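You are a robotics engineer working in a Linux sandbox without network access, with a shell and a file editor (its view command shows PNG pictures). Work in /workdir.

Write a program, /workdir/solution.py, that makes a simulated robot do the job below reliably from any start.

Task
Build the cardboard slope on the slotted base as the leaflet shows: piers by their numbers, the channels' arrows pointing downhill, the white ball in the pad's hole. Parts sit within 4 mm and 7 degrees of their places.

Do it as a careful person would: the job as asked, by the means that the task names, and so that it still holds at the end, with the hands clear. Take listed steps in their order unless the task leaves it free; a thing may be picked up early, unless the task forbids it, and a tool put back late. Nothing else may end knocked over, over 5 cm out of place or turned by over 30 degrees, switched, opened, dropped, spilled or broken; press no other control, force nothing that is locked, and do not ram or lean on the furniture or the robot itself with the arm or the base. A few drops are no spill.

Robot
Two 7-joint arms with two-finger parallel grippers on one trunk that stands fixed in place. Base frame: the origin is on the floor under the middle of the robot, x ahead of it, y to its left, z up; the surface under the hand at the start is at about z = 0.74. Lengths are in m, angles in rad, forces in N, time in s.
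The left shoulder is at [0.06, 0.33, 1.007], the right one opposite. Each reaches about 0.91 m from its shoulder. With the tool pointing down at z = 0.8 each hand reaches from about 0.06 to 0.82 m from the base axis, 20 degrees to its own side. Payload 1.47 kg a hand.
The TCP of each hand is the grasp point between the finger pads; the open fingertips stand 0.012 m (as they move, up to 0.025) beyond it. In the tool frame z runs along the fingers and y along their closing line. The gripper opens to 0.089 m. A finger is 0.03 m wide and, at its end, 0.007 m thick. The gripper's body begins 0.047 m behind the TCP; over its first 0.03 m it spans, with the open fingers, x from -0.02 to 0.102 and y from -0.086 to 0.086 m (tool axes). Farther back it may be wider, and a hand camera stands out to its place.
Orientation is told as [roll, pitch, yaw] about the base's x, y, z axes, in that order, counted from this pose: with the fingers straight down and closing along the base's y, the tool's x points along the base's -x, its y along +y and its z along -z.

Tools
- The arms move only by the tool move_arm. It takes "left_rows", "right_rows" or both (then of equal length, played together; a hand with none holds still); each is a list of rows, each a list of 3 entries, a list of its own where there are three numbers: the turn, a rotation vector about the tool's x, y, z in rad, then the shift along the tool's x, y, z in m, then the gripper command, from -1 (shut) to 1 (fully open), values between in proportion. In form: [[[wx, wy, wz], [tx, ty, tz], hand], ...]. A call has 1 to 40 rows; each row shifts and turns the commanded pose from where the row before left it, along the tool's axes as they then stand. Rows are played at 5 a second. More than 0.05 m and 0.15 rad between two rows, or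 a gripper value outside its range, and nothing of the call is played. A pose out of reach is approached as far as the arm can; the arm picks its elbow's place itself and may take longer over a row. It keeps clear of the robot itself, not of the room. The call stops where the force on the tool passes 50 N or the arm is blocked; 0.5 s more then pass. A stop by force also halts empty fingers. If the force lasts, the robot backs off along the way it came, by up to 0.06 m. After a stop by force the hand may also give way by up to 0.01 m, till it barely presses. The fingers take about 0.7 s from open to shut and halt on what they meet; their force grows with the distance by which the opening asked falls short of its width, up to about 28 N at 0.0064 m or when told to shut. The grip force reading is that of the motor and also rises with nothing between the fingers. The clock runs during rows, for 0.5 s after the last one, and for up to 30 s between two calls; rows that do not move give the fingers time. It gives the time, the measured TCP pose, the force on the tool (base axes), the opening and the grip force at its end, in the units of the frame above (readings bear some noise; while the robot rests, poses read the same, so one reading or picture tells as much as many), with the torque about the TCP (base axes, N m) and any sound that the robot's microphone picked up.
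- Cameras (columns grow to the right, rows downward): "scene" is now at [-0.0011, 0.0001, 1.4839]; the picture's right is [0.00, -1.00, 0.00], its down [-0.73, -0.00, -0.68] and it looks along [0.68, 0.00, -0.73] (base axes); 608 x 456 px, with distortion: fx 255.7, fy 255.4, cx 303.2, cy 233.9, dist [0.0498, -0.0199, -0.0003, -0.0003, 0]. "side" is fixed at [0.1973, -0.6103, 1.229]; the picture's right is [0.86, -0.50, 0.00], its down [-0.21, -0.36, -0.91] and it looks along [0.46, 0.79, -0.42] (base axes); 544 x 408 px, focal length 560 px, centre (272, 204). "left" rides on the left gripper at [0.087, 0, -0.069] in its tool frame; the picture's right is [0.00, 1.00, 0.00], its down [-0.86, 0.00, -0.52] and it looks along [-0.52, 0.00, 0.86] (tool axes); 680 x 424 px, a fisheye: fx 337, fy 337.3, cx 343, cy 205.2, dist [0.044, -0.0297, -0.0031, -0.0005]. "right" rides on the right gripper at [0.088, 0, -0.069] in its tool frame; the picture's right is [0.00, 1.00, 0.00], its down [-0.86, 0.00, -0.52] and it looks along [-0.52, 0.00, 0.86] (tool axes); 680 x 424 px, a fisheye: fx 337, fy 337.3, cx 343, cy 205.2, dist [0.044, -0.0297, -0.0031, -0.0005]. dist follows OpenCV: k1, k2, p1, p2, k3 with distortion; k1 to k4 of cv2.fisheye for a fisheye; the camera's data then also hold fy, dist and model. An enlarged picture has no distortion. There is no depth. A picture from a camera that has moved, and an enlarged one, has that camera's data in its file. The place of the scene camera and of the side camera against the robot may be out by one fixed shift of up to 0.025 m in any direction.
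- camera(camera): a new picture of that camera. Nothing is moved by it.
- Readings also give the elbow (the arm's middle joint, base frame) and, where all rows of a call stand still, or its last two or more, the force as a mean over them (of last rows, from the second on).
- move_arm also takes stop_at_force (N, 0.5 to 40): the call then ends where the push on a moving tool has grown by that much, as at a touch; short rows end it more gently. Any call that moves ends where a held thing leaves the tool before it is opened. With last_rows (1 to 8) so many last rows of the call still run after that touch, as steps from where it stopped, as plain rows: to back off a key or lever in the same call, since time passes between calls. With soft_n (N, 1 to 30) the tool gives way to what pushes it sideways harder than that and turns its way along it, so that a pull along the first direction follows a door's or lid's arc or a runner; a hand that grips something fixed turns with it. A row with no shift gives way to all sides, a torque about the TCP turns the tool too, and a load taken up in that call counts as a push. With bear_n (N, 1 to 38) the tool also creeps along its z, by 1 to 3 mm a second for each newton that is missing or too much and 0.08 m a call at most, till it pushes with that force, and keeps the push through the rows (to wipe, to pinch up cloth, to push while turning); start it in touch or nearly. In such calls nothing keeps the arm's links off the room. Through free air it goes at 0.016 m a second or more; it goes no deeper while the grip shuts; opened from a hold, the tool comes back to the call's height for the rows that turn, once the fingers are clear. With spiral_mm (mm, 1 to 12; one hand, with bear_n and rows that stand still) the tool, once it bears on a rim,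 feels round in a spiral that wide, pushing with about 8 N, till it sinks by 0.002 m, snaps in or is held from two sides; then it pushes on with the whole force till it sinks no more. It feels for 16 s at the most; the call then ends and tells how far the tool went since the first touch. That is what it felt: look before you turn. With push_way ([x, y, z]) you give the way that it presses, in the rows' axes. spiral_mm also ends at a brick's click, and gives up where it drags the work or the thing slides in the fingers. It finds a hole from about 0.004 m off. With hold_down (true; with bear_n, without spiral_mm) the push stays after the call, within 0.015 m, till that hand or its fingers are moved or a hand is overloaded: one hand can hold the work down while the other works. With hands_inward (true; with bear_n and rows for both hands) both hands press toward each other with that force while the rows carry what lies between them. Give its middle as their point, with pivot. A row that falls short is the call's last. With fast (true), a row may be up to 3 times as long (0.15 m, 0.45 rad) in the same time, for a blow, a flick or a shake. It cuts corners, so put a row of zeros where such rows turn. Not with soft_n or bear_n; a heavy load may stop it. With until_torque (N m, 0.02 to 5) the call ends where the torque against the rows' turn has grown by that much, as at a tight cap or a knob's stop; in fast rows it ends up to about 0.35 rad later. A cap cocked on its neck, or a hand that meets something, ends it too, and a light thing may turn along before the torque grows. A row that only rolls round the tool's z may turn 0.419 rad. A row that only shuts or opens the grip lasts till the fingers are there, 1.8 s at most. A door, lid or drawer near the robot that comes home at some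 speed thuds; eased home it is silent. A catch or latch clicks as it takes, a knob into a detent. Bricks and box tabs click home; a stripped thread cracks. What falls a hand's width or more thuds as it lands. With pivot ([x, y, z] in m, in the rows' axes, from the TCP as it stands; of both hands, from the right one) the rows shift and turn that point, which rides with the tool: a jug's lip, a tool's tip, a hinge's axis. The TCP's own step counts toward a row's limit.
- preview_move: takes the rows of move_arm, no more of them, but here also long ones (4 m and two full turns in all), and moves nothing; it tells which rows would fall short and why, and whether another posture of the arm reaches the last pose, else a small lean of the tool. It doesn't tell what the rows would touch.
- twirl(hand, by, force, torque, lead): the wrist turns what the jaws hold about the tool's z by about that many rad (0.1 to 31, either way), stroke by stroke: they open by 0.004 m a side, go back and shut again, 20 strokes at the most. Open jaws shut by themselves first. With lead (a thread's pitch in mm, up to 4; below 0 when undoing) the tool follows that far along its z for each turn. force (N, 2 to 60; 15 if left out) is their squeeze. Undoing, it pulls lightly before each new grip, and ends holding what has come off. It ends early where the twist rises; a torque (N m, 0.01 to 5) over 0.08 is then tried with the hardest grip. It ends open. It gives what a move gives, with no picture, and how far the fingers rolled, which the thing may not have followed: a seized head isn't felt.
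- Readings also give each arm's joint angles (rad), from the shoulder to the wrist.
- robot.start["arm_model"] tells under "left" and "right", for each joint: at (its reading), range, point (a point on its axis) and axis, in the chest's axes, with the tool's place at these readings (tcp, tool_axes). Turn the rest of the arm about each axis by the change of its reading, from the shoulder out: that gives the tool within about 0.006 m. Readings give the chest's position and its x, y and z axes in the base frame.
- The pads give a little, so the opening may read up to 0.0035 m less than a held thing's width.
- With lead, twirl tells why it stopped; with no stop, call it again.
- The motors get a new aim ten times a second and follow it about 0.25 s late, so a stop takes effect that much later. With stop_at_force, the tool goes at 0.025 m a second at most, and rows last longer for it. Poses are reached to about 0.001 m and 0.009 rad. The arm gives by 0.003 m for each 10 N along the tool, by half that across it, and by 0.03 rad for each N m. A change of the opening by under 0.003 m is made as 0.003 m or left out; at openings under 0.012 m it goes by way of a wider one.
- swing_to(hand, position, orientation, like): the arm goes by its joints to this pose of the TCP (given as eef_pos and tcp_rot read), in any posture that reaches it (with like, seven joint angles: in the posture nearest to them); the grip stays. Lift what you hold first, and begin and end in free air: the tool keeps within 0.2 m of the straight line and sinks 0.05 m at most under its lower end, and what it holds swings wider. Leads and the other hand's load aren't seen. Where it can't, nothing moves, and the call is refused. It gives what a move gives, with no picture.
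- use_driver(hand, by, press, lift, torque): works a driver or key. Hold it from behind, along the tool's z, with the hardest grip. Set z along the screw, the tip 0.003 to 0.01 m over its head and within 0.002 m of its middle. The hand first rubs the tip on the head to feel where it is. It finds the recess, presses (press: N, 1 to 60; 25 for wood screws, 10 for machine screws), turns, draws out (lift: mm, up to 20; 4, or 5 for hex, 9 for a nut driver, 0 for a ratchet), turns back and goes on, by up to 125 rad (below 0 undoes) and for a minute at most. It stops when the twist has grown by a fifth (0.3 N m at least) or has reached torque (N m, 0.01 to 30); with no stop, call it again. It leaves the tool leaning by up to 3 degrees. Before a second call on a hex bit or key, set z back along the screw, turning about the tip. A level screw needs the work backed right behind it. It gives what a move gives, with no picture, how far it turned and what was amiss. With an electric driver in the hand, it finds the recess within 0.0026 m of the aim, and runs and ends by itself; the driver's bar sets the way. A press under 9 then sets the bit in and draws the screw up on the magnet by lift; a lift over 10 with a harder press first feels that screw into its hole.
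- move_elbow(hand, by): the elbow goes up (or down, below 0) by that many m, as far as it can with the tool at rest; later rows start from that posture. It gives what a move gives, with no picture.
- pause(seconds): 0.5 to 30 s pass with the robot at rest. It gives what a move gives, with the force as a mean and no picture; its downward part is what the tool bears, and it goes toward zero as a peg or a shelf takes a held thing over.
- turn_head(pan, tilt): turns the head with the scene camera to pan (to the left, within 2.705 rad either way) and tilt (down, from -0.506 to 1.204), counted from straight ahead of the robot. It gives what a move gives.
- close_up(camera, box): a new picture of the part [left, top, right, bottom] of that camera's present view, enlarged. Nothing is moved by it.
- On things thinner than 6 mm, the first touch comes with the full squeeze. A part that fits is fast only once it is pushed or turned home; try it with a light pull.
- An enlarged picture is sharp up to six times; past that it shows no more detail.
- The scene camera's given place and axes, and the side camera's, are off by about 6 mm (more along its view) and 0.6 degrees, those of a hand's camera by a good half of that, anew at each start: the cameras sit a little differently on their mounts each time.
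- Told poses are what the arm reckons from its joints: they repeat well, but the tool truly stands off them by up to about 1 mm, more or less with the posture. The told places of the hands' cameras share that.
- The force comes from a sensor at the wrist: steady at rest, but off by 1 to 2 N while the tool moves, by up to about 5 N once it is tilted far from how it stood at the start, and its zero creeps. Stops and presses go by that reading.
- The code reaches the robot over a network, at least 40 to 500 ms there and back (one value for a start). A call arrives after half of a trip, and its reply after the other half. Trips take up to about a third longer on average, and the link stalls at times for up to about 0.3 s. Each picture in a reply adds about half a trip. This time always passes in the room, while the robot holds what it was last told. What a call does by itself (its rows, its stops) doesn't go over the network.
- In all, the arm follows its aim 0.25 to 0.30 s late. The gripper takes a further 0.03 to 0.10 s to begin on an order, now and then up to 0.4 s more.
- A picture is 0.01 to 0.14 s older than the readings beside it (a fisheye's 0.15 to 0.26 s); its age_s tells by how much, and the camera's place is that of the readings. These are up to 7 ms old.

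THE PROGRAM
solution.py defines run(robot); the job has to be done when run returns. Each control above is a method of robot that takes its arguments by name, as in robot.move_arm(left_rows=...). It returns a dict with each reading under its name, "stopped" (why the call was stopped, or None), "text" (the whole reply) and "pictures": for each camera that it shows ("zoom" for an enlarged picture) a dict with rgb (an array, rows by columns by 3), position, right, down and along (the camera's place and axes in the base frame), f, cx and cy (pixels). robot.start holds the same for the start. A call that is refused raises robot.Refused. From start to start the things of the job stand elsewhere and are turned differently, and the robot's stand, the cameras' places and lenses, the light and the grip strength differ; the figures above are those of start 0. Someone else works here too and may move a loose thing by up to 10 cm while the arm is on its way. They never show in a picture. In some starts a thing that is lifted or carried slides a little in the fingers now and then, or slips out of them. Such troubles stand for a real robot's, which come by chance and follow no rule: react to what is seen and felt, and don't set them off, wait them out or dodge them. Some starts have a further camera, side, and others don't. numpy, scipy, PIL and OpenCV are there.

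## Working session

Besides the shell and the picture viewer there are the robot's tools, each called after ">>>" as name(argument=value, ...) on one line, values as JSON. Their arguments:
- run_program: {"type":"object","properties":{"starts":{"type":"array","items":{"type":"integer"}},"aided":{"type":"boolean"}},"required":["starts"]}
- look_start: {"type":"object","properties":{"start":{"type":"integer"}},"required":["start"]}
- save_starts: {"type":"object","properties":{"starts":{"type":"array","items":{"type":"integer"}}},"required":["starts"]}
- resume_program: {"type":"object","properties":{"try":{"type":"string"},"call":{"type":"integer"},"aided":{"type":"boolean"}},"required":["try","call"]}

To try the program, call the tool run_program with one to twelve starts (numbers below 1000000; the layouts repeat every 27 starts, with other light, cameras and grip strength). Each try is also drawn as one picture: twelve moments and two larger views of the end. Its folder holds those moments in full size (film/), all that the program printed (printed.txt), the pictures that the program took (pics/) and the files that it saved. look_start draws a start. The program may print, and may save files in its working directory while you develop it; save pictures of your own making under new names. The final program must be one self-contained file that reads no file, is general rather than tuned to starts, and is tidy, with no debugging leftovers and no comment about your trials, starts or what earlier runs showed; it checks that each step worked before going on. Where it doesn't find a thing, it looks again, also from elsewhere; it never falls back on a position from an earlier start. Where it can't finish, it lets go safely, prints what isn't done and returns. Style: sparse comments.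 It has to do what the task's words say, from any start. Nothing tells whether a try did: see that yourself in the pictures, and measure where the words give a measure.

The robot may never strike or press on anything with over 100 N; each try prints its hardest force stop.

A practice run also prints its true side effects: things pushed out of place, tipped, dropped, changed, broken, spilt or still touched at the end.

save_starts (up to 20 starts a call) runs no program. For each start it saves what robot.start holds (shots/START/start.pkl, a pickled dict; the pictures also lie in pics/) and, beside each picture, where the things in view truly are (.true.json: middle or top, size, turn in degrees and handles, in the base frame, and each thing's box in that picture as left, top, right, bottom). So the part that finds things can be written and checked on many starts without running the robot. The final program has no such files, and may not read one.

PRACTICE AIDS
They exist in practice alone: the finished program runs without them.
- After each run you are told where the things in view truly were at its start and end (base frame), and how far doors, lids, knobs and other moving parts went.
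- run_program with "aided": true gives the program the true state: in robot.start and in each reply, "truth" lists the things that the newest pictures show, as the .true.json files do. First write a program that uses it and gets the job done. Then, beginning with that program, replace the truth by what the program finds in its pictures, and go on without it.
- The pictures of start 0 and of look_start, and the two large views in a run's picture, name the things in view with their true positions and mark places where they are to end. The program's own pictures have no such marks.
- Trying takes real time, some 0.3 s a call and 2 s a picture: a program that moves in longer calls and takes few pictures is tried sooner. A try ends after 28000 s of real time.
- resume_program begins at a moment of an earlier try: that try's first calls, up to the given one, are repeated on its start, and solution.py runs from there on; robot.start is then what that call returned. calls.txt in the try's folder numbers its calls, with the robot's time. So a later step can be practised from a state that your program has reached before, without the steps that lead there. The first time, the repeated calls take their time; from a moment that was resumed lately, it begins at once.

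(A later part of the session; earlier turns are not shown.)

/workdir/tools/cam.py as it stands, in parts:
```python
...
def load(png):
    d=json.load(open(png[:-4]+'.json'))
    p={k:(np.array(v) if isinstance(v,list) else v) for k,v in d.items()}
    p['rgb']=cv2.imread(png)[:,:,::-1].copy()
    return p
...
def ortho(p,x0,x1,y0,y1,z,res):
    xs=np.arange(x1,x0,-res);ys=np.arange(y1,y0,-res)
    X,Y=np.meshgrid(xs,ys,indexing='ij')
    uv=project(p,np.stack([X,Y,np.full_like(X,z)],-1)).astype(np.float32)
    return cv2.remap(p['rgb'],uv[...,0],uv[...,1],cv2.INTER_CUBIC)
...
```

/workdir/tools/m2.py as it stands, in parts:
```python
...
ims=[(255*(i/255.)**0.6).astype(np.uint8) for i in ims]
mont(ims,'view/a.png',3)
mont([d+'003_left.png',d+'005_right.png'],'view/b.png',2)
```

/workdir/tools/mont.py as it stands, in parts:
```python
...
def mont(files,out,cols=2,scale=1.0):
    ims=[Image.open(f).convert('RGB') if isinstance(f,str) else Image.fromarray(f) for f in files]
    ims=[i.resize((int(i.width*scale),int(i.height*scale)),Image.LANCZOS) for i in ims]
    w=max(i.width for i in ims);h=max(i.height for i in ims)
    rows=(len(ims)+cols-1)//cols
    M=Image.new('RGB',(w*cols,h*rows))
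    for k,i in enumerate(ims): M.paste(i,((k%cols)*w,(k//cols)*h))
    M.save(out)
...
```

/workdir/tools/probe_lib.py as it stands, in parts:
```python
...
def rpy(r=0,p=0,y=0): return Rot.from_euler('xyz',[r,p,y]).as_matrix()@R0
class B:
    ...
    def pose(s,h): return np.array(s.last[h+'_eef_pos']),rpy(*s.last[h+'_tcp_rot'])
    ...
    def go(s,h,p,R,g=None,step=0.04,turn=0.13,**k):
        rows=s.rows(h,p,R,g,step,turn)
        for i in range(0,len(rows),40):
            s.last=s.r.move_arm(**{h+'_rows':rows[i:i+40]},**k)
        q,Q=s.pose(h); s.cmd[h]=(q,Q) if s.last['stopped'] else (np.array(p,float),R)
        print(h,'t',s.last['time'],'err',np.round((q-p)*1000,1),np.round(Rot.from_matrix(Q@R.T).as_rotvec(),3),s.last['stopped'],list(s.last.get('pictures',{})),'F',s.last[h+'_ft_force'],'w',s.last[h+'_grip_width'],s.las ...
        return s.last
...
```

```bash
cd /workdir; python3 - <<'E'
import pickle,numpy as np
for s in range(27):
    d=pickle.load(open(f'shots/{s}/start.pkl','rb'))
    print(s,'L',np.round(d['left_joint angles'],1).tolist(),np.round(d['left_elbow'],2).tolist(),'R',np.round(d['right_joint angles'],1).tolist(),np.round(d['right_elbow'],2).tolist(), np.abs(d['left_tcp_rot']+d['right_tcp_rot']).max())
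E
cat > solution.py <<'E'
import sys,time,pickle,json; sys.path.insert(0,'/workdir/tools')
import probe_lib
from probe_lib import *
d=np.radians
def run(robot):
    log=open('log.txt','w'); probe_lib.print=lambda *a:print(*a,file=log,flush=True)
    b=B(robot)
    for h,y in (('right',-0.2),('left',0.2)):
        p,R=b.pose(h)
        b.go(h,[p[0],p[1],1.1],R)
    b.go('right',[0.55,-0.2,1.10],rpy(0,d(-5),0))
    b.go('left',[0.55,0.2,1.10],rpy(0,d(-5),0))
    T=[]
    for h in ('left','right'):
        T.append(robot.camera(camera=h).get('truth'))
    T.append(robot.close_up(camera='right',box=[190,20,490,320]).get('truth'))
    b.go('right',[0.30,-0.35,1.10],rpy())
    robot.turn_head(pan=0,tilt=0.8)
    T.append(robot.close_up(camera='scene',box=[152,120,456,348]).get('truth'))
    json.dump(T,open('truth.json','w'))
E
```

```text
0 L [1.2, -0.7, -0.7, 2.2, -0.4, 1.5, -2.5] [0.03, 0.48, 1.26] R [0.7, -0.2, -0.0, 1.9, -0.0, 1.4, -2.5] [0.05, -0.34, 1.3] 0.002
1 L [1.0, -0.5, -0.6, 2.1, -0.3, 1.5, -2.7] [0.02, 0.44, 1.28] R [0.6, -0.2, 0.1, 1.9, 0.0, 1.4, -2.4] [0.06, -0.32, 1.3] 0.002
2 L [1.5, -0.6, -1.0, 2.1, -0.5, 1.4, -2.5] [0.09, 0.47, 1.27] R [1.5, -0.3, -0.9, 2.2, -0.3, 1.2, -2.5] [0.09, -0.39, 1.3] 0.002
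3 L [1.5, -0.8, -0.8, 2.1, -0.5, 1.7, -2.3] [0.09, 0.52, 1.24] R [0.9, -0.2, -0.4, 2.1, -0.1, 1.2, -2.6] [0.08, -0.35, 1.3] 0.002
4 L [0.8, -0.2, -0.3, 2.0, -0.1, 1.4, -2.6] [0.07, 0.35, 1.3] R [-1.0, 0.7, 1.5, 1.7, -0.7, 1.4, -2.6] [0.2, -0.46, 1.23] 0.0
5 L [1.2, -0.5, -0.9, 2.1, -0.4, 1.4, -2.7] [0.06, 0.46, 1.27] R [1.4, -0.4, -0.9, 2.1, -0.3, 1.3, -2.4] [0.09, -0.42, 1.29] 0.002
6 L [0.7, -0.3, -0.4, 2.2, -0.1, 1.2, -2.8] [0.04, 0.37, 1.3] R [0.5, -0.1, -0.0, 2.1, -0.0, 1.1, -2.6] [0.08, -0.32, 1.3] 0.0
7 L [0.7, -0.4, -0.3, 2.1, -0.1, 1.4, -2.7] [0.03, 0.37, 1.3] R [1.4, -0.5, -0.9, 2.2, -0.4, 1.3, -2.4] [0.08, -0.45, 1.28] 0.004
8 L [-0.7, -0.6, -0.1, 2.3, -0.1, 1.5, 2.3] [-0.04, 0.25, 1.27] R [0.5, -0.1, 0.0, 2.0, 0.0, 1.2, -2.6] [0.08, -0.32, 1.3] 0.002
9 L [-0.7, -0.6, -0.1, 2.3, -0.1, 1.5, 2.4] [-0.05, 0.25, 1.27] R [0.5, -0.1, -0.0, 2.0, 0.0, 1.2, -2.6] [0.08, -0.32, 1.3] 0.001
10 L [0.7, -0.2, -0.2, 2.0, -0.1, 1.4, -2.7] [0.05, 0.35, 1.3] R [1.4, -0.4, -0.9, 2.2, -0.3, 1.3, -2.4] [0.09, -0.42, 1.29] 0.002
11 L [1.1, -0.4, -0.4, 2.1, -0.2, 1.5, -2.4] [0.04, 0.41, 1.29] R [-0.9, 0.7, 1.4, 1.6, -0.7, 1.4, -2.6] [0.22, -0.46, 1.22] 0.002
12 L [-0.9, -0.6, 0.1, 2.6, 0.1, 1.2, 2.3] [-0.02, 0.23, 1.28] R [1.4, -0.5, -0.9, 2.1, -0.4, 1.4, -2.4] [0.08, -0.44, 1.28] 0.002
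13 L [0.6, -0.4, -0.3, 2.1, -0.1, 1.5, -2.7] [0.0, 0.39, 1.29] R [0.8, -0.1, -0.2, 1.9, -0.0, 1.3, -2.6] [0.08, -0.33, 1.3] 0.0
14 L [0.7, -0.3, -0.3, 2.2, -0.1, 1.3, -2.7] [0.03, 0.37, 1.3] R [1.4, -0.4, -0.9, 2.1, -0.3, 1.3, -2.4] [0.09, -0.42, 1.29] 0.002
15 L [0.9, -0.4, -0.5, 2.0, -0.2, 1.5, -2.6] [0.03, 0.41, 1.29] R [1.4, -0.3, -0.9, 2.1, -0.3, 1.3, -2.5] [0.09, -0.4, 1.29] 0.002
16 L [0.7, -0.3, -0.3, 2.1, -0.1, 1.4, -2.7] [0.03, 0.37, 1.3] R [0.8, -0.3, -0.2, 2.0, -0.1, 1.4, -2.5] [0.04, -0.37, 1.3] 0.002
17 L [0.7, -0.3, -0.3, 2.1, -0.1, 1.4, -2.7] [0.04, 0.37, 1.3] R [0.9, -0.3, -0.2, 2.0, -0.1, 1.4, -2.5] [0.05, -0.36, 1.3] 0.004
18 L [0.7, -0.3, -0.2, 2.0, -0.1, 1.4, -2.7] [0.04, 0.36, 1.3] R [1.5, -0.4, -0.9, 2.0, -0.3, 1.4, -2.4] [0.1, -0.41, 1.29] 0.003
19 L [0.6, -0.4, -0.3, 2.2, -0.1, 1.4, -2.7] [0.01, 0.39, 1.29] R [1.1, -0.4, -0.4, 2.1, -0.2, 1.4, -2.4] [0.04, -0.41, 1.29] 0.002
20 L [0.6, -0.4, -0.3, 2.1, -0.1, 1.4, -2.7] [0.02, 0.38, 1.3] R [1.5, -0.5, -0.9, 2.1, -0.3, 1.4, -2.4] [0.09, -0.43, 1.28] 0.002
21 L [0.7, -0.2, -0.2, 2.2, -0.1, 1.2, -2.7] [0.06, 0.35, 1.3] R [1.4, -0.6, -0.8, 2.1, -0.4, 1.4, -2.4] [0.08, -0.46, 1.27] 0.002
22 L [1.1, -0.5, -0.4, 2.1, -0.2, 1.5, -2.4] [0.03, 0.42, 1.29] R [1.5, -0.3, -0.9, 2.1, -0.3, 1.3, -2.5] [0.09, -0.4, 1.29] 0.002
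23 L [0.7, -0.3, -0.3, 2.0, -0.1, 1.4, -2.7] [0.03, 0.37, 1.3] R [1.4, -0.6, -0.8, 2.2, -0.4, 1.4, -2.4] [0.07, -0.48, 1.27] 0.002
24 L [0.7, -0.4, -0.3, 2.2, -0.1, 1.3, -2.7] [0.02, 0.38, 1.3] R [-0.7, -0.3, -0.1, 2.2, -0.0, 1.2, 2.4] [0.04, -0.32, 1.3] 0.002
25 L [0.6, -0.5, -0.3, 2.2, -0.1, 1.5, -2.8] [-0.02, 0.4, 1.29] R [0.8, -0.2, -0.3, 1.9, -0.0, 1.3, -2.6] [0.07, -0.34, 1.3] 0.002
26 L [2.2, -0.6, -1.6, 1.8, -0.7, 1.4, -2.4] [0.21, 0.44, 1.24] R [1.1, -0.4, -0.4, 2.1, -0.1, 1.5, -2.4] [0.04, -0.4, 1.3] 0.001
```

>>> run_program(starts=[12,13,14,15,16,17,18,19], aided=true)

```text
start 12: the program ran to its end; ended at 13 s after 10 calls; force stops 0; side effects: none; picture: runs/010_start12/film.png
truly, at the start (base frame, m): card pier middle [0.654, 0.136, 0.798], turned -108.0 degrees; card pier middle [0.691, 0.25, 0.79], turned -108.0 degrees; card pier middle [0.641, 0.098, 0.776], turned -108.0 degrees; card pier middle [0.679, 0.212, 0.769], turned -108.0 degrees; card backstop middle [0.666, 0.174, 0.776], turned -108.0 degrees; card channel middle [0.674, -0.073, 0.749], turned 92.0 degrees; card channel middle [0.729, -0.12, 0.749], turned -91.0 degrees; target pad middle [0.626, -0.307, 0.748], turned 4.0 degrees; white ball middle [0.831, -0.296, 0.749], turned 63.0 degrees; metal spacer middle [0.576, -0.398, 0.76], turned -90.0 degrees; orange ball middle [0.532, -0.422, 0.755], turned 90.0 degrees; metal spacer middle [0.624, -0.398, 0.76], turned -90.0 degrees; metal spacer middle [0.576, -0.446, 0.76], turned -90.0 degrees; orange ball middle [0.532, -0.47, 0.755], turned 90.0 degrees; metal spacer middle [0.624, -0.446, 0.76], turned -90.0 degrees; ball rest middle [0.723, -0.296, 0.745], turned -97.0 degrees
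truly, at the end (base frame, m): card pier middle [0.654, 0.136, 0.798], turned -108.0 degrees; card pier middle [0.691, 0.25, 0.79], turned -108.0 degrees; card pier middle [0.641, 0.098, 0.776], turned -108.0 degrees; card pier middle [0.679, 0.212, 0.769], turned -108.0 degrees; card backstop middle [0.666, 0.174, 0.776], turned -108.0 degrees; card channel middle [0.674, -0.073, 0.749], turned 92.0 degrees; card channel middle [0.729, -0.12, 0.749], turned -91.0 degrees; target pad middle [0.626, -0.307, 0.748], turned 4.0 degrees; white ball middle [0.831, -0.296, 0.749], turned 63.0 degrees; pier holder middle [0.666, 0.174, 0.749], turned -108.0 degrees; orange ball middle [0.532, -0.422, 0.755], turned 90.0 degrees; orange ball middle [0.532, -0.47, 0.755], turned 90.0 degrees; metal spacer middle [0.576, -0.398, 0.76], turned -90.0 degrees; cardboard slope leaflet middle [0.87, 0.058, 0.873], turned -93.0 degrees; metal spacer middle [0.576, -0.446, 0.76], turned -90.0 degrees

start 13: the program ran to its end; ended at 13 s after 10 calls; force stops 0; side effects: none; picture: runs/010_start13/film.png
truly, at the start (base frame, m): card pier middle [0.654, 0.211, 0.798], turned -81.0 degrees; card pier middle [0.636, 0.33, 0.79], turned -81.0 degrees; card pier middle [0.66, 0.172, 0.776], turned -81.0 degrees; card pier middle [0.642, 0.29, 0.769], turned -81.0 degrees; card backstop middle [0.648, 0.251, 0.776], turned -81.0 degrees; card channel middle [0.641, -0.085, 0.749], turned -105.0 degrees; card channel middle [0.726, -0.114, 0.749], turned -95.0 degrees; target pad middle [0.567, -0.282, 0.748], turned 74.0 degrees; white ball middle [0.664, -0.295, 0.749], turned -18.0 degrees; pier holder middle [0.648, 0.251, 0.749], turned -81.0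 degrees; metal spacer middle [0.576, -0.398, 0.76], turned -90.0 degrees; orange ball middle [0.532, -0.422, 0.755], turned 90.0 degrees; ball rest middle [0.724, -0.265, 0.745], turned -90.0 degrees; metal spacer middle [0.624, -0.398, 0.76], turned -90.0 degrees
truly, at the end (base frame, m): card pier middle [0.654, 0.211, 0.798], turned -81.0 degrees; card pier middle [0.636, 0.33, 0.79], turned -81.0 degrees; card pier middle [0.66, 0.172, 0.776], turned -81.0 degrees; card pier middle [0.642, 0.29, 0.769], turned -81.0 degrees; card backstop middle [0.648, 0.251, 0.776], turned -81.0 degrees; card channel middle [0.641, -0.085, 0.749], turned -105.0 degrees; card channel middle [0.726, -0.114, 0.749], turned -95.0 degrees; target pad middle [0.567, -0.282, 0.748], turned 74.0 degrees; white ball middle [0.664, -0.295, 0.749], turned -18.0 degrees; pier holder middle [0.648, 0.251, 0.749], turned -81.0 degrees; orange ball middle [0.532, -0.422, 0.755], turned 90.0 degrees; orange ball middle [0.532, -0.47, 0.755], turned 90.0 degrees; metal spacer middle [0.576, -0.398, 0.76], turned -90.0 degrees; cardboard slope leaflet middle [0.884, 0.089, 0.873], turned -94.0 degrees; metal spacer middle [0.576, -0.446, 0.76], turned -90.0 degrees

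start 14: the program ran to its end; ended at 11 s after 10 calls; force stops 0; side effects: none; picture: runs/010_start14/film.png
truly, at the start (base frame, m): card pier middle [0.655, 0.157, 0.798], turned -86.0 degrees; card pier middle [0.647, 0.277, 0.79], turned -86.0 degrees; card pier middle [0.658, 0.118, 0.776], turned -86.0 degrees; card pier middle [0.65, 0.237, 0.769], turned -86.0 degrees; card backstop middle [0.653, 0.197, 0.776], turned -86.0 degrees; card channel middle [0.653, -0.085, 0.749], turned 113.0 degrees; card channel middle [0.751, -0.157, 0.749], turned -92.0 degrees; target pad middle [0.492, -0.192, 0.748], turned -13.0 degrees; white ball middle [0.654, -0.349, 0.749], turned -35.0 degrees; pier holder middle [0.653, 0.197, 0.749], turned -86.0 degrees; metal spacer middle [0.576, -0.448, 0.76], turned -90.0 degrees; orange ball middle [0.532, -0.472, 0.755], turned 90.0 degrees; ball rest middle [0.724, -0.315, 0.745], turned -90.0 degrees; metal spacer middle [0.624, -0.448, 0.76], turned -90.0 degrees; metal spacer middle [0.576, -0.496, 0.76], turned -90.0 degrees
truly, at the end (base frame, m): card pier middle [0.655, 0.157, 0.798], turned -86.0 degrees; card pier middle [0.647, 0.277, 0.79], turned -86.0 degrees; card pier middle [0.658, 0.118, 0.776], turned -86.0 degrees; card pier middle [0.65, 0.237, 0.769], turned -86.0 degrees; card backstop middle [0.653, 0.197, 0.776], turned -86.0 degrees; card channel middle [0.653, -0.085, 0.749], turned 113.0 degrees; card channel middle [0.751, -0.157, 0.749], turned -92.0 degrees; target pad middle [0.492, -0.192, 0.748], turned -13.0 degrees; white ball middle [0.654, -0.349, 0.749], turned -35.0 degrees; pier holder middle [0.653, 0.197, 0.749], turned -86.0 degrees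; orange ball middle [0.532, -0.472, 0.755], turned 90.0 degrees; metal spacer middle [0.576, -0.448, 0.76], turned -90.0 degrees; orange ball middle [0.532, -0.52, 0.755], turned 90.0 degrees

start 15: the program ran to its end; ended at 11 s after 10 calls; force stops 0; side effects: none; picture: runs/010_start15/film.png
truly, at the start (base frame, m): card pier middle [0.668, 0.265, 0.798], turned -76.0 degrees; card pier middle [0.638, 0.382, 0.79], turned -76.0 degrees; card pier middle [0.678, 0.227, 0.776], turned -76.0 degrees; card pier middle [0.648, 0.343, 0.769], turned -76.0 degrees; card backstop middle [0.658, 0.304, 0.776], turned -76.0 degrees; card channel middle [0.625, -0.12, 0.749], turned -116.0 degrees; card channel middle [0.726, -0.045, 0.749], turned -77.0 degrees; target pad middle [0.507, -0.166, 0.748], turned -63.0 degrees; white ball middle [0.801, -0.202, 0.749], turned -117.0 degrees; metal spacer middle [0.576, -0.348, 0.76], turned -90.0 degrees; orange ball middle [0.532, -0.372, 0.755], turned 90.0 degrees; metal spacer middle [0.624, -0.348, 0.76], turned -90.0 degrees; metal spacer middle [0.576, -0.396, 0.76], turned -90.0 degrees; orange ball middle [0.532, -0.42, 0.755], turned 90.0 degrees; metal spacer middle [0.624, -0.396, 0.76], turned -90.0 degrees; ball rest middle [0.724, -0.215, 0.745], turned -90.0 degrees
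truly, at the end (base frame, m): card pier middle [0.668, 0.265, 0.798], turned -76.0 degrees; card pier middle [0.638, 0.382, 0.79], turned -76.0 degrees; card pier middle [0.678, 0.227, 0.776], turned -76.0 degrees; card pier middle [0.648, 0.343, 0.769], turned -76.0 degrees; card backstop middle [0.658, 0.304, 0.776], turned -76.0 degrees; card channel middle [0.625, -0.12, 0.749], turned -116.0 degrees; card channel middle [0.726, -0.045, 0.749], turned -77.0 degrees; target pad middle [0.507, -0.166, 0.748], turned -63.0 degrees; white ball middle [0.801, -0.202, 0.749], turned -117.0 degrees; pier holder middle [0.658, 0.304, 0.749], turned -76.0 degrees; orange ball middle [0.532, -0.372, 0.755], turned 90.0 degrees; orange ball middle [0.532, -0.42, 0.755], turned 90.0 degrees; metal spacer middle [0.576, -0.348, 0.76], turned -90.0 degrees; metal spacer middle [0.576, -0.396, 0.76], turned -90.0 degrees; cardboard slope leaflet middle [0.895, 0.101, 0.873], turned -92.0 degrees; metal spacer middle [0.576, -0.444, 0.76], turned -90.0 degrees

start 16: the program ran to its end; ended at 12 s after 10 calls; force stops 0; side effects: none; picture: runs/010_start16/film.png
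truly, at the start (base frame, m): card pier middle [0.652, 0.235, 0.798], turned -71.0 degrees; card pier middle [0.613, 0.348, 0.79], turned -71.0 degrees; card pier middle [0.665, 0.197, 0.776], turned -71.0 degrees; card pier middle [0.626, 0.31, 0.769], turned -71.0 degrees; card backstop middle [0.639, 0.273, 0.776], turned -71.0 degrees; card channel middle [0.658, -0.07, 0.749], turned -87.0 degrees; card channel middle [0.729, -0.092, 0.749], turned -89.0 degrees; target pad middle [0.513, -0.247, 0.748], turned 170.0 degrees; white ball middle [0.802, -0.24, 0.749], turned -48.0 degrees; pier holder middle [0.639, 0.273, 0.749], turned -71.0 degrees
truly, at the end (base frame, m): card pier middle [0.652, 0.235, 0.798], turned -71.0 degrees; card pier middle [0.613, 0.348, 0.79], turned -71.0 degrees; card pier middle [0.665, 0.197, 0.776], turned -71.0 degrees; card pier middle [0.626, 0.31, 0.769], turned -71.0 degrees; card backstop middle [0.639, 0.273, 0.776], turned -71.0 degrees; card channel middle [0.658, -0.07, 0.749], turned -87.0 degrees; card channel middle [0.729, -0.092, 0.749], turned -89.0 degrees; target pad middle [0.513, -0.247, 0.748], turned 170.0 degrees; white ball middle [0.802, -0.24, 0.749], turned -48.0 degrees; pier holder middle [0.639, 0.273, 0.749], turned -71.0 degrees; orange ball middle [0.532, -0.422, 0.755], turned 90.0 degrees; orange ball middle [0.532, -0.47, 0.755], turned 90.0 degrees; metal spacer middle [0.576, -0.398, 0.76], turned -90.0 degrees; metal spacer middle [0.576, -0.446, 0.76], turned -90.0 degrees

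start 17: the program ran to its end; ended at 10 s after 10 calls; force stops 0; side effects: none; picture: runs/010_start17/film.png
truly, at the start (base frame, m): card pier middle [0.692, 0.19, 0.798], turned -104.0 degrees; card pier middle [0.722, 0.307, 0.79], turned -104.0 degrees; card pier middle [0.682, 0.152, 0.776], turned -104.0 degrees; card pier middle [0.712, 0.268, 0.769], turned -104.0 degrees; card backstop middle [0.702, 0.229, 0.776], turned -104.0 degrees; card channel middle [0.656, -0.026, 0.749], turned 93.0 degrees; card channel middle [0.724, -0.032, 0.749], turned 89.0 degrees; target pad middle [0.535, -0.253, 0.748], turned -76.0 degrees; white ball middle [0.713, -0.167, 0.749], turned 82.0 degrees; pier holder middle [0.702, 0.229, 0.749], turned -104.0 degrees
truly, at the end (base frame, m): card pier middle [0.692, 0.19, 0.798], turned -104.0 degrees; card pier middle [0.722, 0.307, 0.79], turned -104.0 degrees; card pier middle [0.682, 0.152, 0.776], turned -104.0 degrees; card pier middle [0.712, 0.268, 0.769], turned -104.0 degrees; card backstop middle [0.702, 0.229, 0.776], turned -104.0 degrees; card channel middle [0.656, -0.026, 0.749], turned 93.0 degrees; card channel middle [0.724, -0.032, 0.749], turned 89.0 degrees; target pad middle [0.535, -0.253, 0.748], turned -76.0 degrees; white ball middle [0.713, -0.167, 0.749], turned 82.0 degrees; pier holder middle [0.702, 0.229, 0.749], turned -104.0 degrees; orange ball middle [0.532, -0.422, 0.755], turned 90.0 degrees; orange ball middle [0.532, -0.47, 0.755], turned 90.0 degrees; metal spacer middle [0.576, -0.398, 0.76], turned -90.0 degrees; cardboard slope leaflet middle [0.882, 0.081, 0.873], turned -88.0 degrees; metal spacer middle [0.576, -0.446, 0.76], turned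 -90.0 degrees

start 18: the program ran to its end; ended at 9 s after 10 calls; force stops 0; side effects: none; picture: runs/010_start18/film.png
truly, at the start (base frame, m): card pier middle [0.675, 0.15, 0.798], turned -94.0 degrees; card pier middle [0.683, 0.27, 0.79], turned -94.0 degrees; card pier middle [0.672, 0.11, 0.776], turned -94.0 degrees; card pier middle [0.68, 0.23, 0.769], turned -94.0 degrees; card backstop middle [0.678, 0.19, 0.776], turned -94.0 degrees; card channel middle [0.655, -0.044, 0.749], turned -88.0 degrees; card channel middle [0.718, -0.071, 0.749], turned -87.0 degrees; target pad middle [0.578, -0.189, 0.748], turned -103.0 degrees; white ball middle [0.847, -0.16, 0.749], turned -52.0 degrees; metal spacer middle [0.576, -0.348, 0.76], turned -90.0 degrees; orange ball middle [0.532, -0.372, 0.755], turned 90.0 degrees; metal spacer middle [0.624, -0.348, 0.76], turned -90.0 degrees; metal spacer middle [0.576, -0.396, 0.76], turned -90.0 degrees; orange ball middle [0.532, -0.42, 0.755], turned 90.0 degrees; pier holder middle [0.678, 0.19, 0.749], turned -94.0 degrees; metal spacer middle [0.624, -0.396, 0.76], turned -90.0 degrees
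truly, at the end (base frame, m): card pier middle [0.675, 0.15, 0.798], turned -94.0 degrees; card pier middle [0.683, 0.27, 0.79], turned -94.0 degrees; card pier middle [0.672, 0.11, 0.776], turned -94.0 degrees; card pier middle [0.68, 0.23, 0.769], turned -94.0 degrees; card backstop middle [0.678, 0.19, 0.776], turned -94.0 degrees; card channel middle [0.655, -0.044, 0.749], turned -88.0 degrees; card channel middle [0.718, -0.071, 0.749], turned -87.0 degrees; target pad middle [0.578, -0.189, 0.748], turned -103.0 degrees; white ball middle [0.847, -0.16, 0.749], turned -52.0 degrees; pier holder middle [0.678, 0.19, 0.749], turned -94.0 degrees; orange ball middle [0.532, -0.372, 0.755], turned 90.0 degrees; orange ball middle [0.532, -0.42, 0.755], turned 90.0 degrees; cardboard slope leaflet middle [0.871, 0.113, 0.873], turned -90.0 degrees; metal spacer middle [0.576, -0.348, 0.76], turned -90.0 degrees; metal spacer middle [0.576, -0.396, 0.76], turned -90.0 degrees; metal spacer middle [0.576, -0.444, 0.76], turned -90.0 degrees

start 19: the program ran to its end; ended at 14 s after 10 calls; force stops 0; side effects: none; picture: runs/010_start19/film.png
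truly, at the start (base frame, m): card pier middle [0.682, 0.163, 0.798], turned -95.0 degrees; card pier middle [0.692, 0.282, 0.79], turned -95.0 degrees; card pier middle [0.679, 0.123, 0.776], turned -95.0 degrees; card pier middle [0.689, 0.242, 0.769], turned -95.0 degrees; card backstop middle [0.685, 0.202, 0.776], turned -95.0 degrees; card channel middle [0.616, -0.043, 0.749], turned 82.0 degrees; card channel middle [0.7, -0.024, 0.749], turned -98.0 degrees; target pad middle [0.481, -0.212, 0.748], turned -25.0 degrees; white ball middle [0.806, -0.104, 0.749], turned -100.0 degrees; orange ball middle [0.532, -0.322, 0.755], turned 90.0 degrees; metal spacer middle [0.576, -0.298, 0.76], turned -90.0 degrees; pier holder middle [0.685, 0.202, 0.749], turned -95.0 degrees; orange ball middle [0.532, -0.37, 0.755], turned 90.0 degrees; metal spacer middle [0.576, -0.346, 0.76], turned -90.0 degrees; metal spacer middle [0.624, -0.298, 0.76], turned -90.0 degrees
truly, at the end (base frame, m): card pier middle [0.682, 0.163, 0.798], turned -95.0 degrees; card pier middle [0.692, 0.282, 0.79], turned -95.0 degrees; card pier middle [0.679, 0.123, 0.776], turned -95.0 degrees; card pier middle [0.689, 0.242, 0.769], turned -95.0 degrees; card backstop middle [0.685, 0.202, 0.776], turned -95.0 degrees; card channel middle [0.616, -0.043, 0.749], turned 82.0 degrees; card channel middle [0.7, -0.024, 0.749], turned -98.0 degrees; target pad middle [0.481, -0.212, 0.748], turned -25.0 degrees; white ball middle [0.806, -0.104, 0.749], turned -100.0 degrees; pier holder middle [0.685, 0.202, 0.749], turned -95.0 degrees; orange ball middle [0.532, -0.37, 0.755], turned 90.0 degrees; orange ball middle [0.532, -0.322, 0.755], turned 90.0 degrees; cardboard slope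 leaflet middle [0.891, 0.219, 0.873], turned -89.0 degrees; metal spacer middle [0.576, -0.346, 0.76], turned -90.0 degrees; metal spacer middle [0.576, -0.394, 0.76], turned -90.0 degrees; metal spacer middle [0.576, -0.298, 0.76], turned -90.0 degrees
```

>>> run_program(starts=[20,21,22,23,24,25,26], aided=true)

```text
start 20: the program ran to its end; ended at 9 s after 10 calls; force stops 0; side effects: none; picture: runs/011_start20/film.png
truly, at the start (base frame, m): card pier middle [0.713, 0.142, 0.798], turned -88.0 degrees; card pier middle [0.709, 0.262, 0.79], turned -88.0 degrees; card pier middle [0.714, 0.102, 0.776], turned -88.0 degrees; card pier middle [0.71, 0.222, 0.769], turned -88.0 degrees; card backstop middle [0.712, 0.182, 0.776], turned -88.0 degrees; card channel middle [0.709, -0.196, 0.749], turned -101.0 degrees; card channel middle [0.781, -0.125, 0.749], turned -89.0 degrees; target pad middle [0.567, -0.367, 0.748], turned -96.0 degrees; white ball middle [0.629, -0.289, 0.749], turned 162.0 degrees; pier holder middle [0.712, 0.182, 0.749], turned -88.0 degrees; metal spacer middle [0.626, -0.448, 0.76], turned -90.0 degrees; orange ball middle [0.582, -0.472, 0.755], turned 90.0 degrees
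truly, at the end (base frame, m): card pier middle [0.713, 0.142, 0.798], turned -88.0 degrees; card pier middle [0.709, 0.262, 0.79], turned -88.0 degrees; card pier middle [0.714, 0.102, 0.776], turned -88.0 degrees; card pier middle [0.71, 0.222, 0.769], turned -88.0 degrees; card backstop middle [0.712, 0.182, 0.776], turned -88.0 degrees; card channel middle [0.709, -0.196, 0.749], turned -101.0 degrees; card channel middle [0.781, -0.125, 0.749], turned -89.0 degrees; target pad middle [0.567, -0.367, 0.748], turned -96.0 degrees; white ball middle [0.629, -0.289, 0.749], turned 162.0 degrees; pier holder middle [0.712, 0.182, 0.749], turned -88.0 degrees

start 21: the program ran to its end; ended at 11 s after 10 calls; force stops 0; side effects: none; picture: runs/011_start21/film.png
truly, at the start (base frame, m): card pier middle [0.686, 0.031, 0.798], turned -103.0 degrees; card pier middle [0.714, 0.148, 0.79], turned -103.0 degrees; card pier middle [0.677, -0.008, 0.776], turned -103.0 degrees; card pier middle [0.704, 0.109, 0.769], turned -103.0 degrees; card backstop middle [0.695, 0.07, 0.776], turned -103.0 degrees; card channel middle [0.658, -0.219, 0.749], turned -75.0 degrees; card channel middle [0.743, -0.214, 0.749], turned -77.0 degrees; target pad middle [0.601, -0.387, 0.748], turned -131.0 degrees; white ball middle [0.864, -0.337, 0.749], turned 109.0 degrees; pier holder middle [0.695, 0.07, 0.749], turned -103.0 degrees; metal spacer middle [0.576, -0.498, 0.76], turned -90.0 degrees
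truly, at the end (base frame, m): card pier middle [0.686, 0.031, 0.798], turned -103.0 degrees; card pier middle [0.714, 0.148, 0.79], turned -103.0 degrees; card pier middle [0.677, -0.008, 0.776], turned -103.0 degrees; card pier middle [0.704, 0.109, 0.769], turned -103.0 degrees; card backstop middle [0.695, 0.07, 0.776], turned -103.0 degrees; card channel middle [0.658, -0.219, 0.749], turned -75.0 degrees; card channel middle [0.743, -0.214, 0.749], turned -77.0 degrees; target pad middle [0.601, -0.387, 0.748], turned -131.0 degrees; white ball middle [0.864, -0.337, 0.749], turned 109.0 degrees; pier holder middle [0.695, 0.07, 0.749], turned -103.0 degrees; orange ball middle [0.532, -0.522, 0.755], turned 90.0 degrees

start 22: the program ran to its end; ended at 13 s after 10 calls; force stops 0; side effects: none; picture: runs/011_start22/film.png
truly, at the start (base frame, m): card pier middle [0.7, 0.2, 0.798], turned -81.0 degrees; card pier middle [0.681, 0.318, 0.79], turned -81.0 degrees; card pier middle [0.706, 0.16, 0.776], turned -81.0 degrees; card pier middle [0.687, 0.279, 0.769], turned -81.0 degrees; card backstop middle [0.694, 0.239, 0.776], turned -81.0 degrees; card channel middle [0.65, -0.008, 0.749], turned 77.0 degrees; card channel middle [0.721, -0.13, 0.749], turned -92.0 degrees; target pad middle [0.514, -0.216, 0.748], turned -83.0 degrees; white ball middle [0.833, -0.27, 0.749], turned -70.0 degrees; metal spacer middle [0.576, -0.398, 0.76], turned -90.0 degrees; orange ball middle [0.532, -0.422, 0.755], turned 90.0 degrees; metal spacer middle [0.624, -0.398, 0.76], turned -90.0 degrees; ball rest middle [0.724, -0.265, 0.745], turned -90.0 degrees; metal spacer middle [0.576, -0.446, 0.76], turned -90.0 degrees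; orange ball middle [0.532, -0.47, 0.755], turned 90.0 degrees; metal spacer middle [0.624, -0.446, 0.76], turned -90.0 degrees
truly, at the end (base frame, m): card pier middle [0.7, 0.2, 0.798], turned -81.0 degrees; card pier middle [0.681, 0.318, 0.79], turned -81.0 degrees; card pier middle [0.706, 0.16, 0.776], turned -81.0 degrees; card pier middle [0.687, 0.279, 0.769], turned -81.0 degrees; card backstop middle [0.694, 0.239, 0.776], turned -81.0 degrees; card channel middle [0.65, -0.008, 0.749], turned 77.0 degrees; card channel middle [0.721, -0.13, 0.749], turned -92.0 degrees; target pad middle [0.514, -0.216, 0.748], turned -83.0 degrees; white ball middle [0.833, -0.27, 0.749], turned -70.0 degrees; pier holder middle [0.694, 0.239, 0.749], turned -81.0 degrees; orange ball middle [0.532, -0.422, 0.755], turned 90.0 degrees; orange ball middle [0.532, -0.47, 0.755], turned 90.0 degrees; metal spacer middle [0.576, -0.398, 0.76], turned -90.0 degrees; metal spacer middle [0.576, -0.446, 0.76], turned -90.0 degrees

start 23: the program ran to its end; ended at 10 s after 10 calls; force stops 0; side effects: none; picture: runs/011_start23/film.png
truly, at the start (base frame, m): card pier middle [0.652, 0.098, 0.798], turned -90.0 degrees; card pier middle [0.653, 0.218, 0.79], turned -90.0 degrees; card pier middle [0.652, 0.058, 0.776], turned -90.0 degrees; card pier middle [0.653, 0.178, 0.769], turned -90.0 degrees; card backstop middle [0.653, 0.138, 0.776], turned -90.0 degrees; card channel middle [0.647, -0.063, 0.749], turned 67.0 degrees; card channel middle [0.729, -0.12, 0.749], turned -91.0 degrees; target pad middle [0.618, -0.305, 0.748], turned -11.0 degrees; white ball middle [0.863, -0.235, 0.749], turned -43.0 degrees; orange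 ball middle [0.532, -0.422, 0.755], turned 90.0 degrees; metal spacer middle [0.576, -0.398, 0.76], turned -90.0 degrees; metal spacer middle [0.624, -0.398, 0.76], turned -90.0 degrees; metal spacer middle [0.576, -0.446, 0.76], turned -90.0 degrees; orange ball middle [0.532, -0.47, 0.755], turned 90.0 degrees; pier holder middle [0.653, 0.138, 0.749], turned -90.0 degrees; metal spacer middle [0.624, -0.446, 0.76], turned -90.0 degrees
truly, at the end (base frame, m): card pier middle [0.652, 0.098, 0.798], turned -90.0 degrees; card pier middle [0.653, 0.218, 0.79], turned -90.0 degrees; card pier middle [0.652, 0.058, 0.776], turned -90.0 degrees; card pier middle [0.653, 0.178, 0.769], turned -90.0 degrees; card backstop middle [0.653, 0.138, 0.776], turned -90.0 degrees; card channel middle [0.647, -0.063, 0.749], turned 67.0 degrees; card channel middle [0.729, -0.12, 0.749], turned -91.0 degrees; target pad middle [0.618, -0.305, 0.748], turned -11.0 degrees; white ball middle [0.863, -0.235, 0.749], turned -43.0 degrees; pier holder middle [0.653, 0.138, 0.749], turned -90.0 degrees; orange ball middle [0.532, -0.422, 0.755], turned 90.0 degrees; orange ball middle [0.532, -0.47, 0.755], turned 90.0 degrees; metal spacer middle [0.576, -0.398, 0.76], turned -90.0 degrees; cardboard slope leaflet middle [0.888, 0.087, 0.873], turned -88.0 degrees; metal spacer middle [0.576, -0.446, 0.76], turned -90.0 degrees

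start 24: the program ran to its end; ended at 15 s after 10 calls; force stops 0; side effects: none; picture: runs/011_start24/film.png
truly, at the start (base frame, m): card pier middle [0.665, 0.09, 0.798], turned -112.0 degrees; card pier middle [0.71, 0.201, 0.79], turned -112.0 degrees; card pier middle [0.65, 0.052, 0.776], turned -112.0 degrees; card pier middle [0.695, 0.164, 0.769], turned -112.0 degrees; card backstop middle [0.68, 0.127, 0.776], turned -112.0 degrees; card channel middle [0.64, -0.144, 0.749], turned -96.0 degrees; card channel middle [0.726, -0.138, 0.749], turned -99.0 degrees; target pad middle [0.519, -0.244, 0.748], turned -151.0 degrees; orange ball middle [0.532, -0.47, 0.755], turned 90.0 degrees; metal spacer middle [0.576, -0.542, 0.76], turned -90.0 degrees; metal spacer middle [0.576, -0.494, 0.76], turned -90.0 degrees; tower base middle [0.569, -0.745, 0.851], turned -90.0 degrees; orange ball middle [0.532, -0.422, 0.755], turned 90.0 degrees; metal spacer middle [0.576, -0.446, 0.76], turned -90.0 degrees; metal spacer middle [0.624, -0.542, 0.76], turned -90.0 degrees; peg board middle [0.579, -0.47, 0.749], turned -90.0 degrees
truly, at the end (base frame, m): card pier middle [0.665, 0.09, 0.798], turned -112.0 degrees; card pier middle [0.71, 0.201, 0.79], turned -112.0 degrees; card pier middle [0.65, 0.052, 0.776], turned -112.0 degrees; card pier middle [0.695, 0.164, 0.769], turned -112.0 degrees; card backstop middle [0.68, 0.127, 0.776], turned -112.0 degrees; card channel middle [0.64, -0.144, 0.749], turned -96.0 degrees; card channel middle [0.726, -0.138, 0.749], turned -99.0 degrees; target pad middle [0.519, -0.244, 0.748], turned -151.0 degrees; white ball middle [0.848, -0.276, 0.749], turned 83.0 degrees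; pier holder middle [0.68, 0.127, 0.749], turned -112.0 degrees; orange ball middle [0.532, -0.422, 0.755], turned 90.0 degrees; orange ball middle [0.532, -0.47, 0.755], turned 90.0 degrees; metal spacer middle [0.576, -0.398, 0.76], turned -90.0 degrees; metal spacer middle [0.576, -0.446, 0.76], turned -90.0 degrees

start 25: the program ran to its end; ended at 12 s after 10 calls; force stops 0; side effects: none; picture: runs/011_start25/film.png
truly, at the start (base frame, m): card pier middle [0.672, 0.272, 0.798], turned -81.0 degrees; card pier middle [0.654, 0.391, 0.79], turned -81.0 degrees; card pier middle [0.678, 0.233, 0.776], turned -81.0 degrees; card pier middle [0.66, 0.351, 0.769], turned -81.0 degrees; card backstop middle [0.666, 0.312, 0.776], turned -81.0 degrees; card channel middle [0.626, 0.039, 0.749], turned 89.0 degrees; card channel middle [0.684, 0.067, 0.749], turned -85.0 degrees; target pad middle [0.612, -0.175, 0.748], turned -6.0 degrees; white ball middle [0.784, -0.104, 0.749], turned -8.0 degrees; metal spacer middle [0.576, -0.298, 0.76], turned -90.0 degrees; orange ball middle [0.532, -0.322, 0.755], turned 90.0 degrees; metal spacer middle [0.624, -0.298, 0.76], turned -90.0 degrees; metal spacer middle [0.576, -0.346, 0.76], turned -90.0 degrees; orange ball middle [0.532, -0.37, 0.755], turned 90.0 degrees; metal spacer middle [0.624, -0.346, 0.76], turned -90.0 degrees; peg board middle [0.579, -0.37, 0.749], turned -90.0 degrees
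truly, at the end (base frame, m): card pier middle [0.672, 0.272, 0.798], turned -81.0 degrees; card pier middle [0.654, 0.391, 0.79], turned -81.0 degrees; card pier middle [0.678, 0.233, 0.776], turned -81.0 degrees; card pier middle [0.66, 0.351, 0.769], turned -81.0 degrees; card backstop middle [0.666, 0.312, 0.776], turned -81.0 degrees; card channel middle [0.626, 0.039, 0.749], turned 89.0 degrees; card channel middle [0.684, 0.067, 0.749], turned -85.0 degrees; target pad middle [0.612, -0.175, 0.748], turned -6.0 degrees; white ball middle [0.784, -0.104, 0.749], turned -8.0 degrees; pier holder middle [0.666, 0.312, 0.749], turned -81.0 degrees; orange ball middle [0.532, -0.37, 0.755], turned 90.0 degrees; orange ball middle [0.532, -0.322, 0.755], turned 90.0 degrees; cardboard slope leaflet middle [0.878, 0.217, 0.873], turned -87.0 degrees; metal spacer middle [0.576, -0.346, 0.76], turned -90.0 degrees; metal spacer middle [0.576, -0.394, 0.76], turned -90.0 degrees; metal spacer middle [0.576, -0.298, 0.76], turned -90.0 degrees

start 26: the program ran to its end; ended at 12 s after 10 calls; force stops 0; side effects: none; picture: runs/011_start26/film.png
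truly, at the start (base frame, m): card pier middle [0.699, 0.104, 0.798], turned -78.0 degrees; card pier middle [0.674, 0.221, 0.79], turned -78.0 degrees; card pier middle [0.707, 0.064, 0.776], turned -78.0 degrees; card pier middle [0.682, 0.182, 0.769], turned -78.0 degrees; card backstop middle [0.691, 0.143, 0.776], turned -78.0 degrees; card channel middle [0.701, -0.228, 0.749], turned -72.0 degrees; card channel middle [0.814, -0.106, 0.749], turned -90.0 degrees; target pad middle [0.558, -0.309, 0.748], turned -140.0 degrees; white ball middle [0.73, -0.177, 0.749], turned -121.0 degrees; pier holder middle [0.691, 0.143, 0.749], turned -78.0 degrees
truly, at the end (base frame, m): card pier middle [0.699, 0.104, 0.798], turned -78.0 degrees; card pier middle [0.674, 0.221, 0.79], turned -78.0 degrees; card pier middle [0.707, 0.064, 0.776], turned -78.0 degrees; card pier middle [0.682, 0.182, 0.769], turned -78.0 degrees; card backstop middle [0.691, 0.143, 0.776], turned -78.0 degrees; card channel middle [0.701, -0.228, 0.749], turned -72.0 degrees; card channel middle [0.814, -0.106, 0.749], turned -90.0 degrees; target pad middle [0.558, -0.309, 0.748], turned -140.0 degrees; white ball middle [0.73, -0.177, 0.749], turned -121.0 degrees; pier holder middle [0.691, 0.143, 0.749], turned -78.0 degrees
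```

```bash
cd /workdir; cat > tools/data.py <<'E'
import glob,json,sys
sys.path.insert(0,'/workdir/tools')
from cam import load
def survey(s):
    d=[x for x in sorted(glob.glob(f'/workdir/runs/0*_start{s}')) if x.split('/')[-1][:3] in('009','010','011')][0]
    L=load(sorted(glob.glob(d+'/pics/*_left.png'))[-1]);R=load(sorted(glob.glob(d+'/pics/*_right.png'))[-1])
    Z=[load(f) for f in sorted(glob.glob(d+'/pics/*_zoom.png'))]
    th={}
    for T in json.load(open(d+'/truth.json')):
        for t in T or []: th[(t['name'],tuple(t['centre']))]=t
    return L,R,Z[0],Z[1],list(th.values())
E
cat > tools/lay2.py <<'E'
import sys;sys.path.insert(0,'tools')
from cam import *; from mont import mont; from data import survey
ims=[]
for s in range(27):
    L,R,Z,S,T=survey(s)
    o=ortho(R,0.45,0.93,-0.45,0.17,0.750,0.0016).copy()
    cv2.putText(o,str(s),(5,290),0,0.6,(255,0,0),2)
    ims.append(o)
    print(s,[(t['name'][:9],t['centre'][:2],t['yaw']) for t in T if 'leaf' in t['name']])
print([t for t in T if 'leaf' in t['name']])
mont(ims[:16],'view/a.png',4);mont(ims[16:],'view/b.png',4)
E
python3 tools/lay2.py | tail -12
```

```text
16 []
17 [('cardboard', [0.882, 0.081], -88.0)]
18 [('cardboard', [0.871, 0.113], -90.0)]
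19 [('cardboard', [0.891, 0.219], -89.0)]
20 []
21 []
22 []
23 [('cardboard', [0.888, 0.087], -88.0)]
24 []
25 [('cardboard', [0.878, 0.217], -87.0)]
26 []
[]
```

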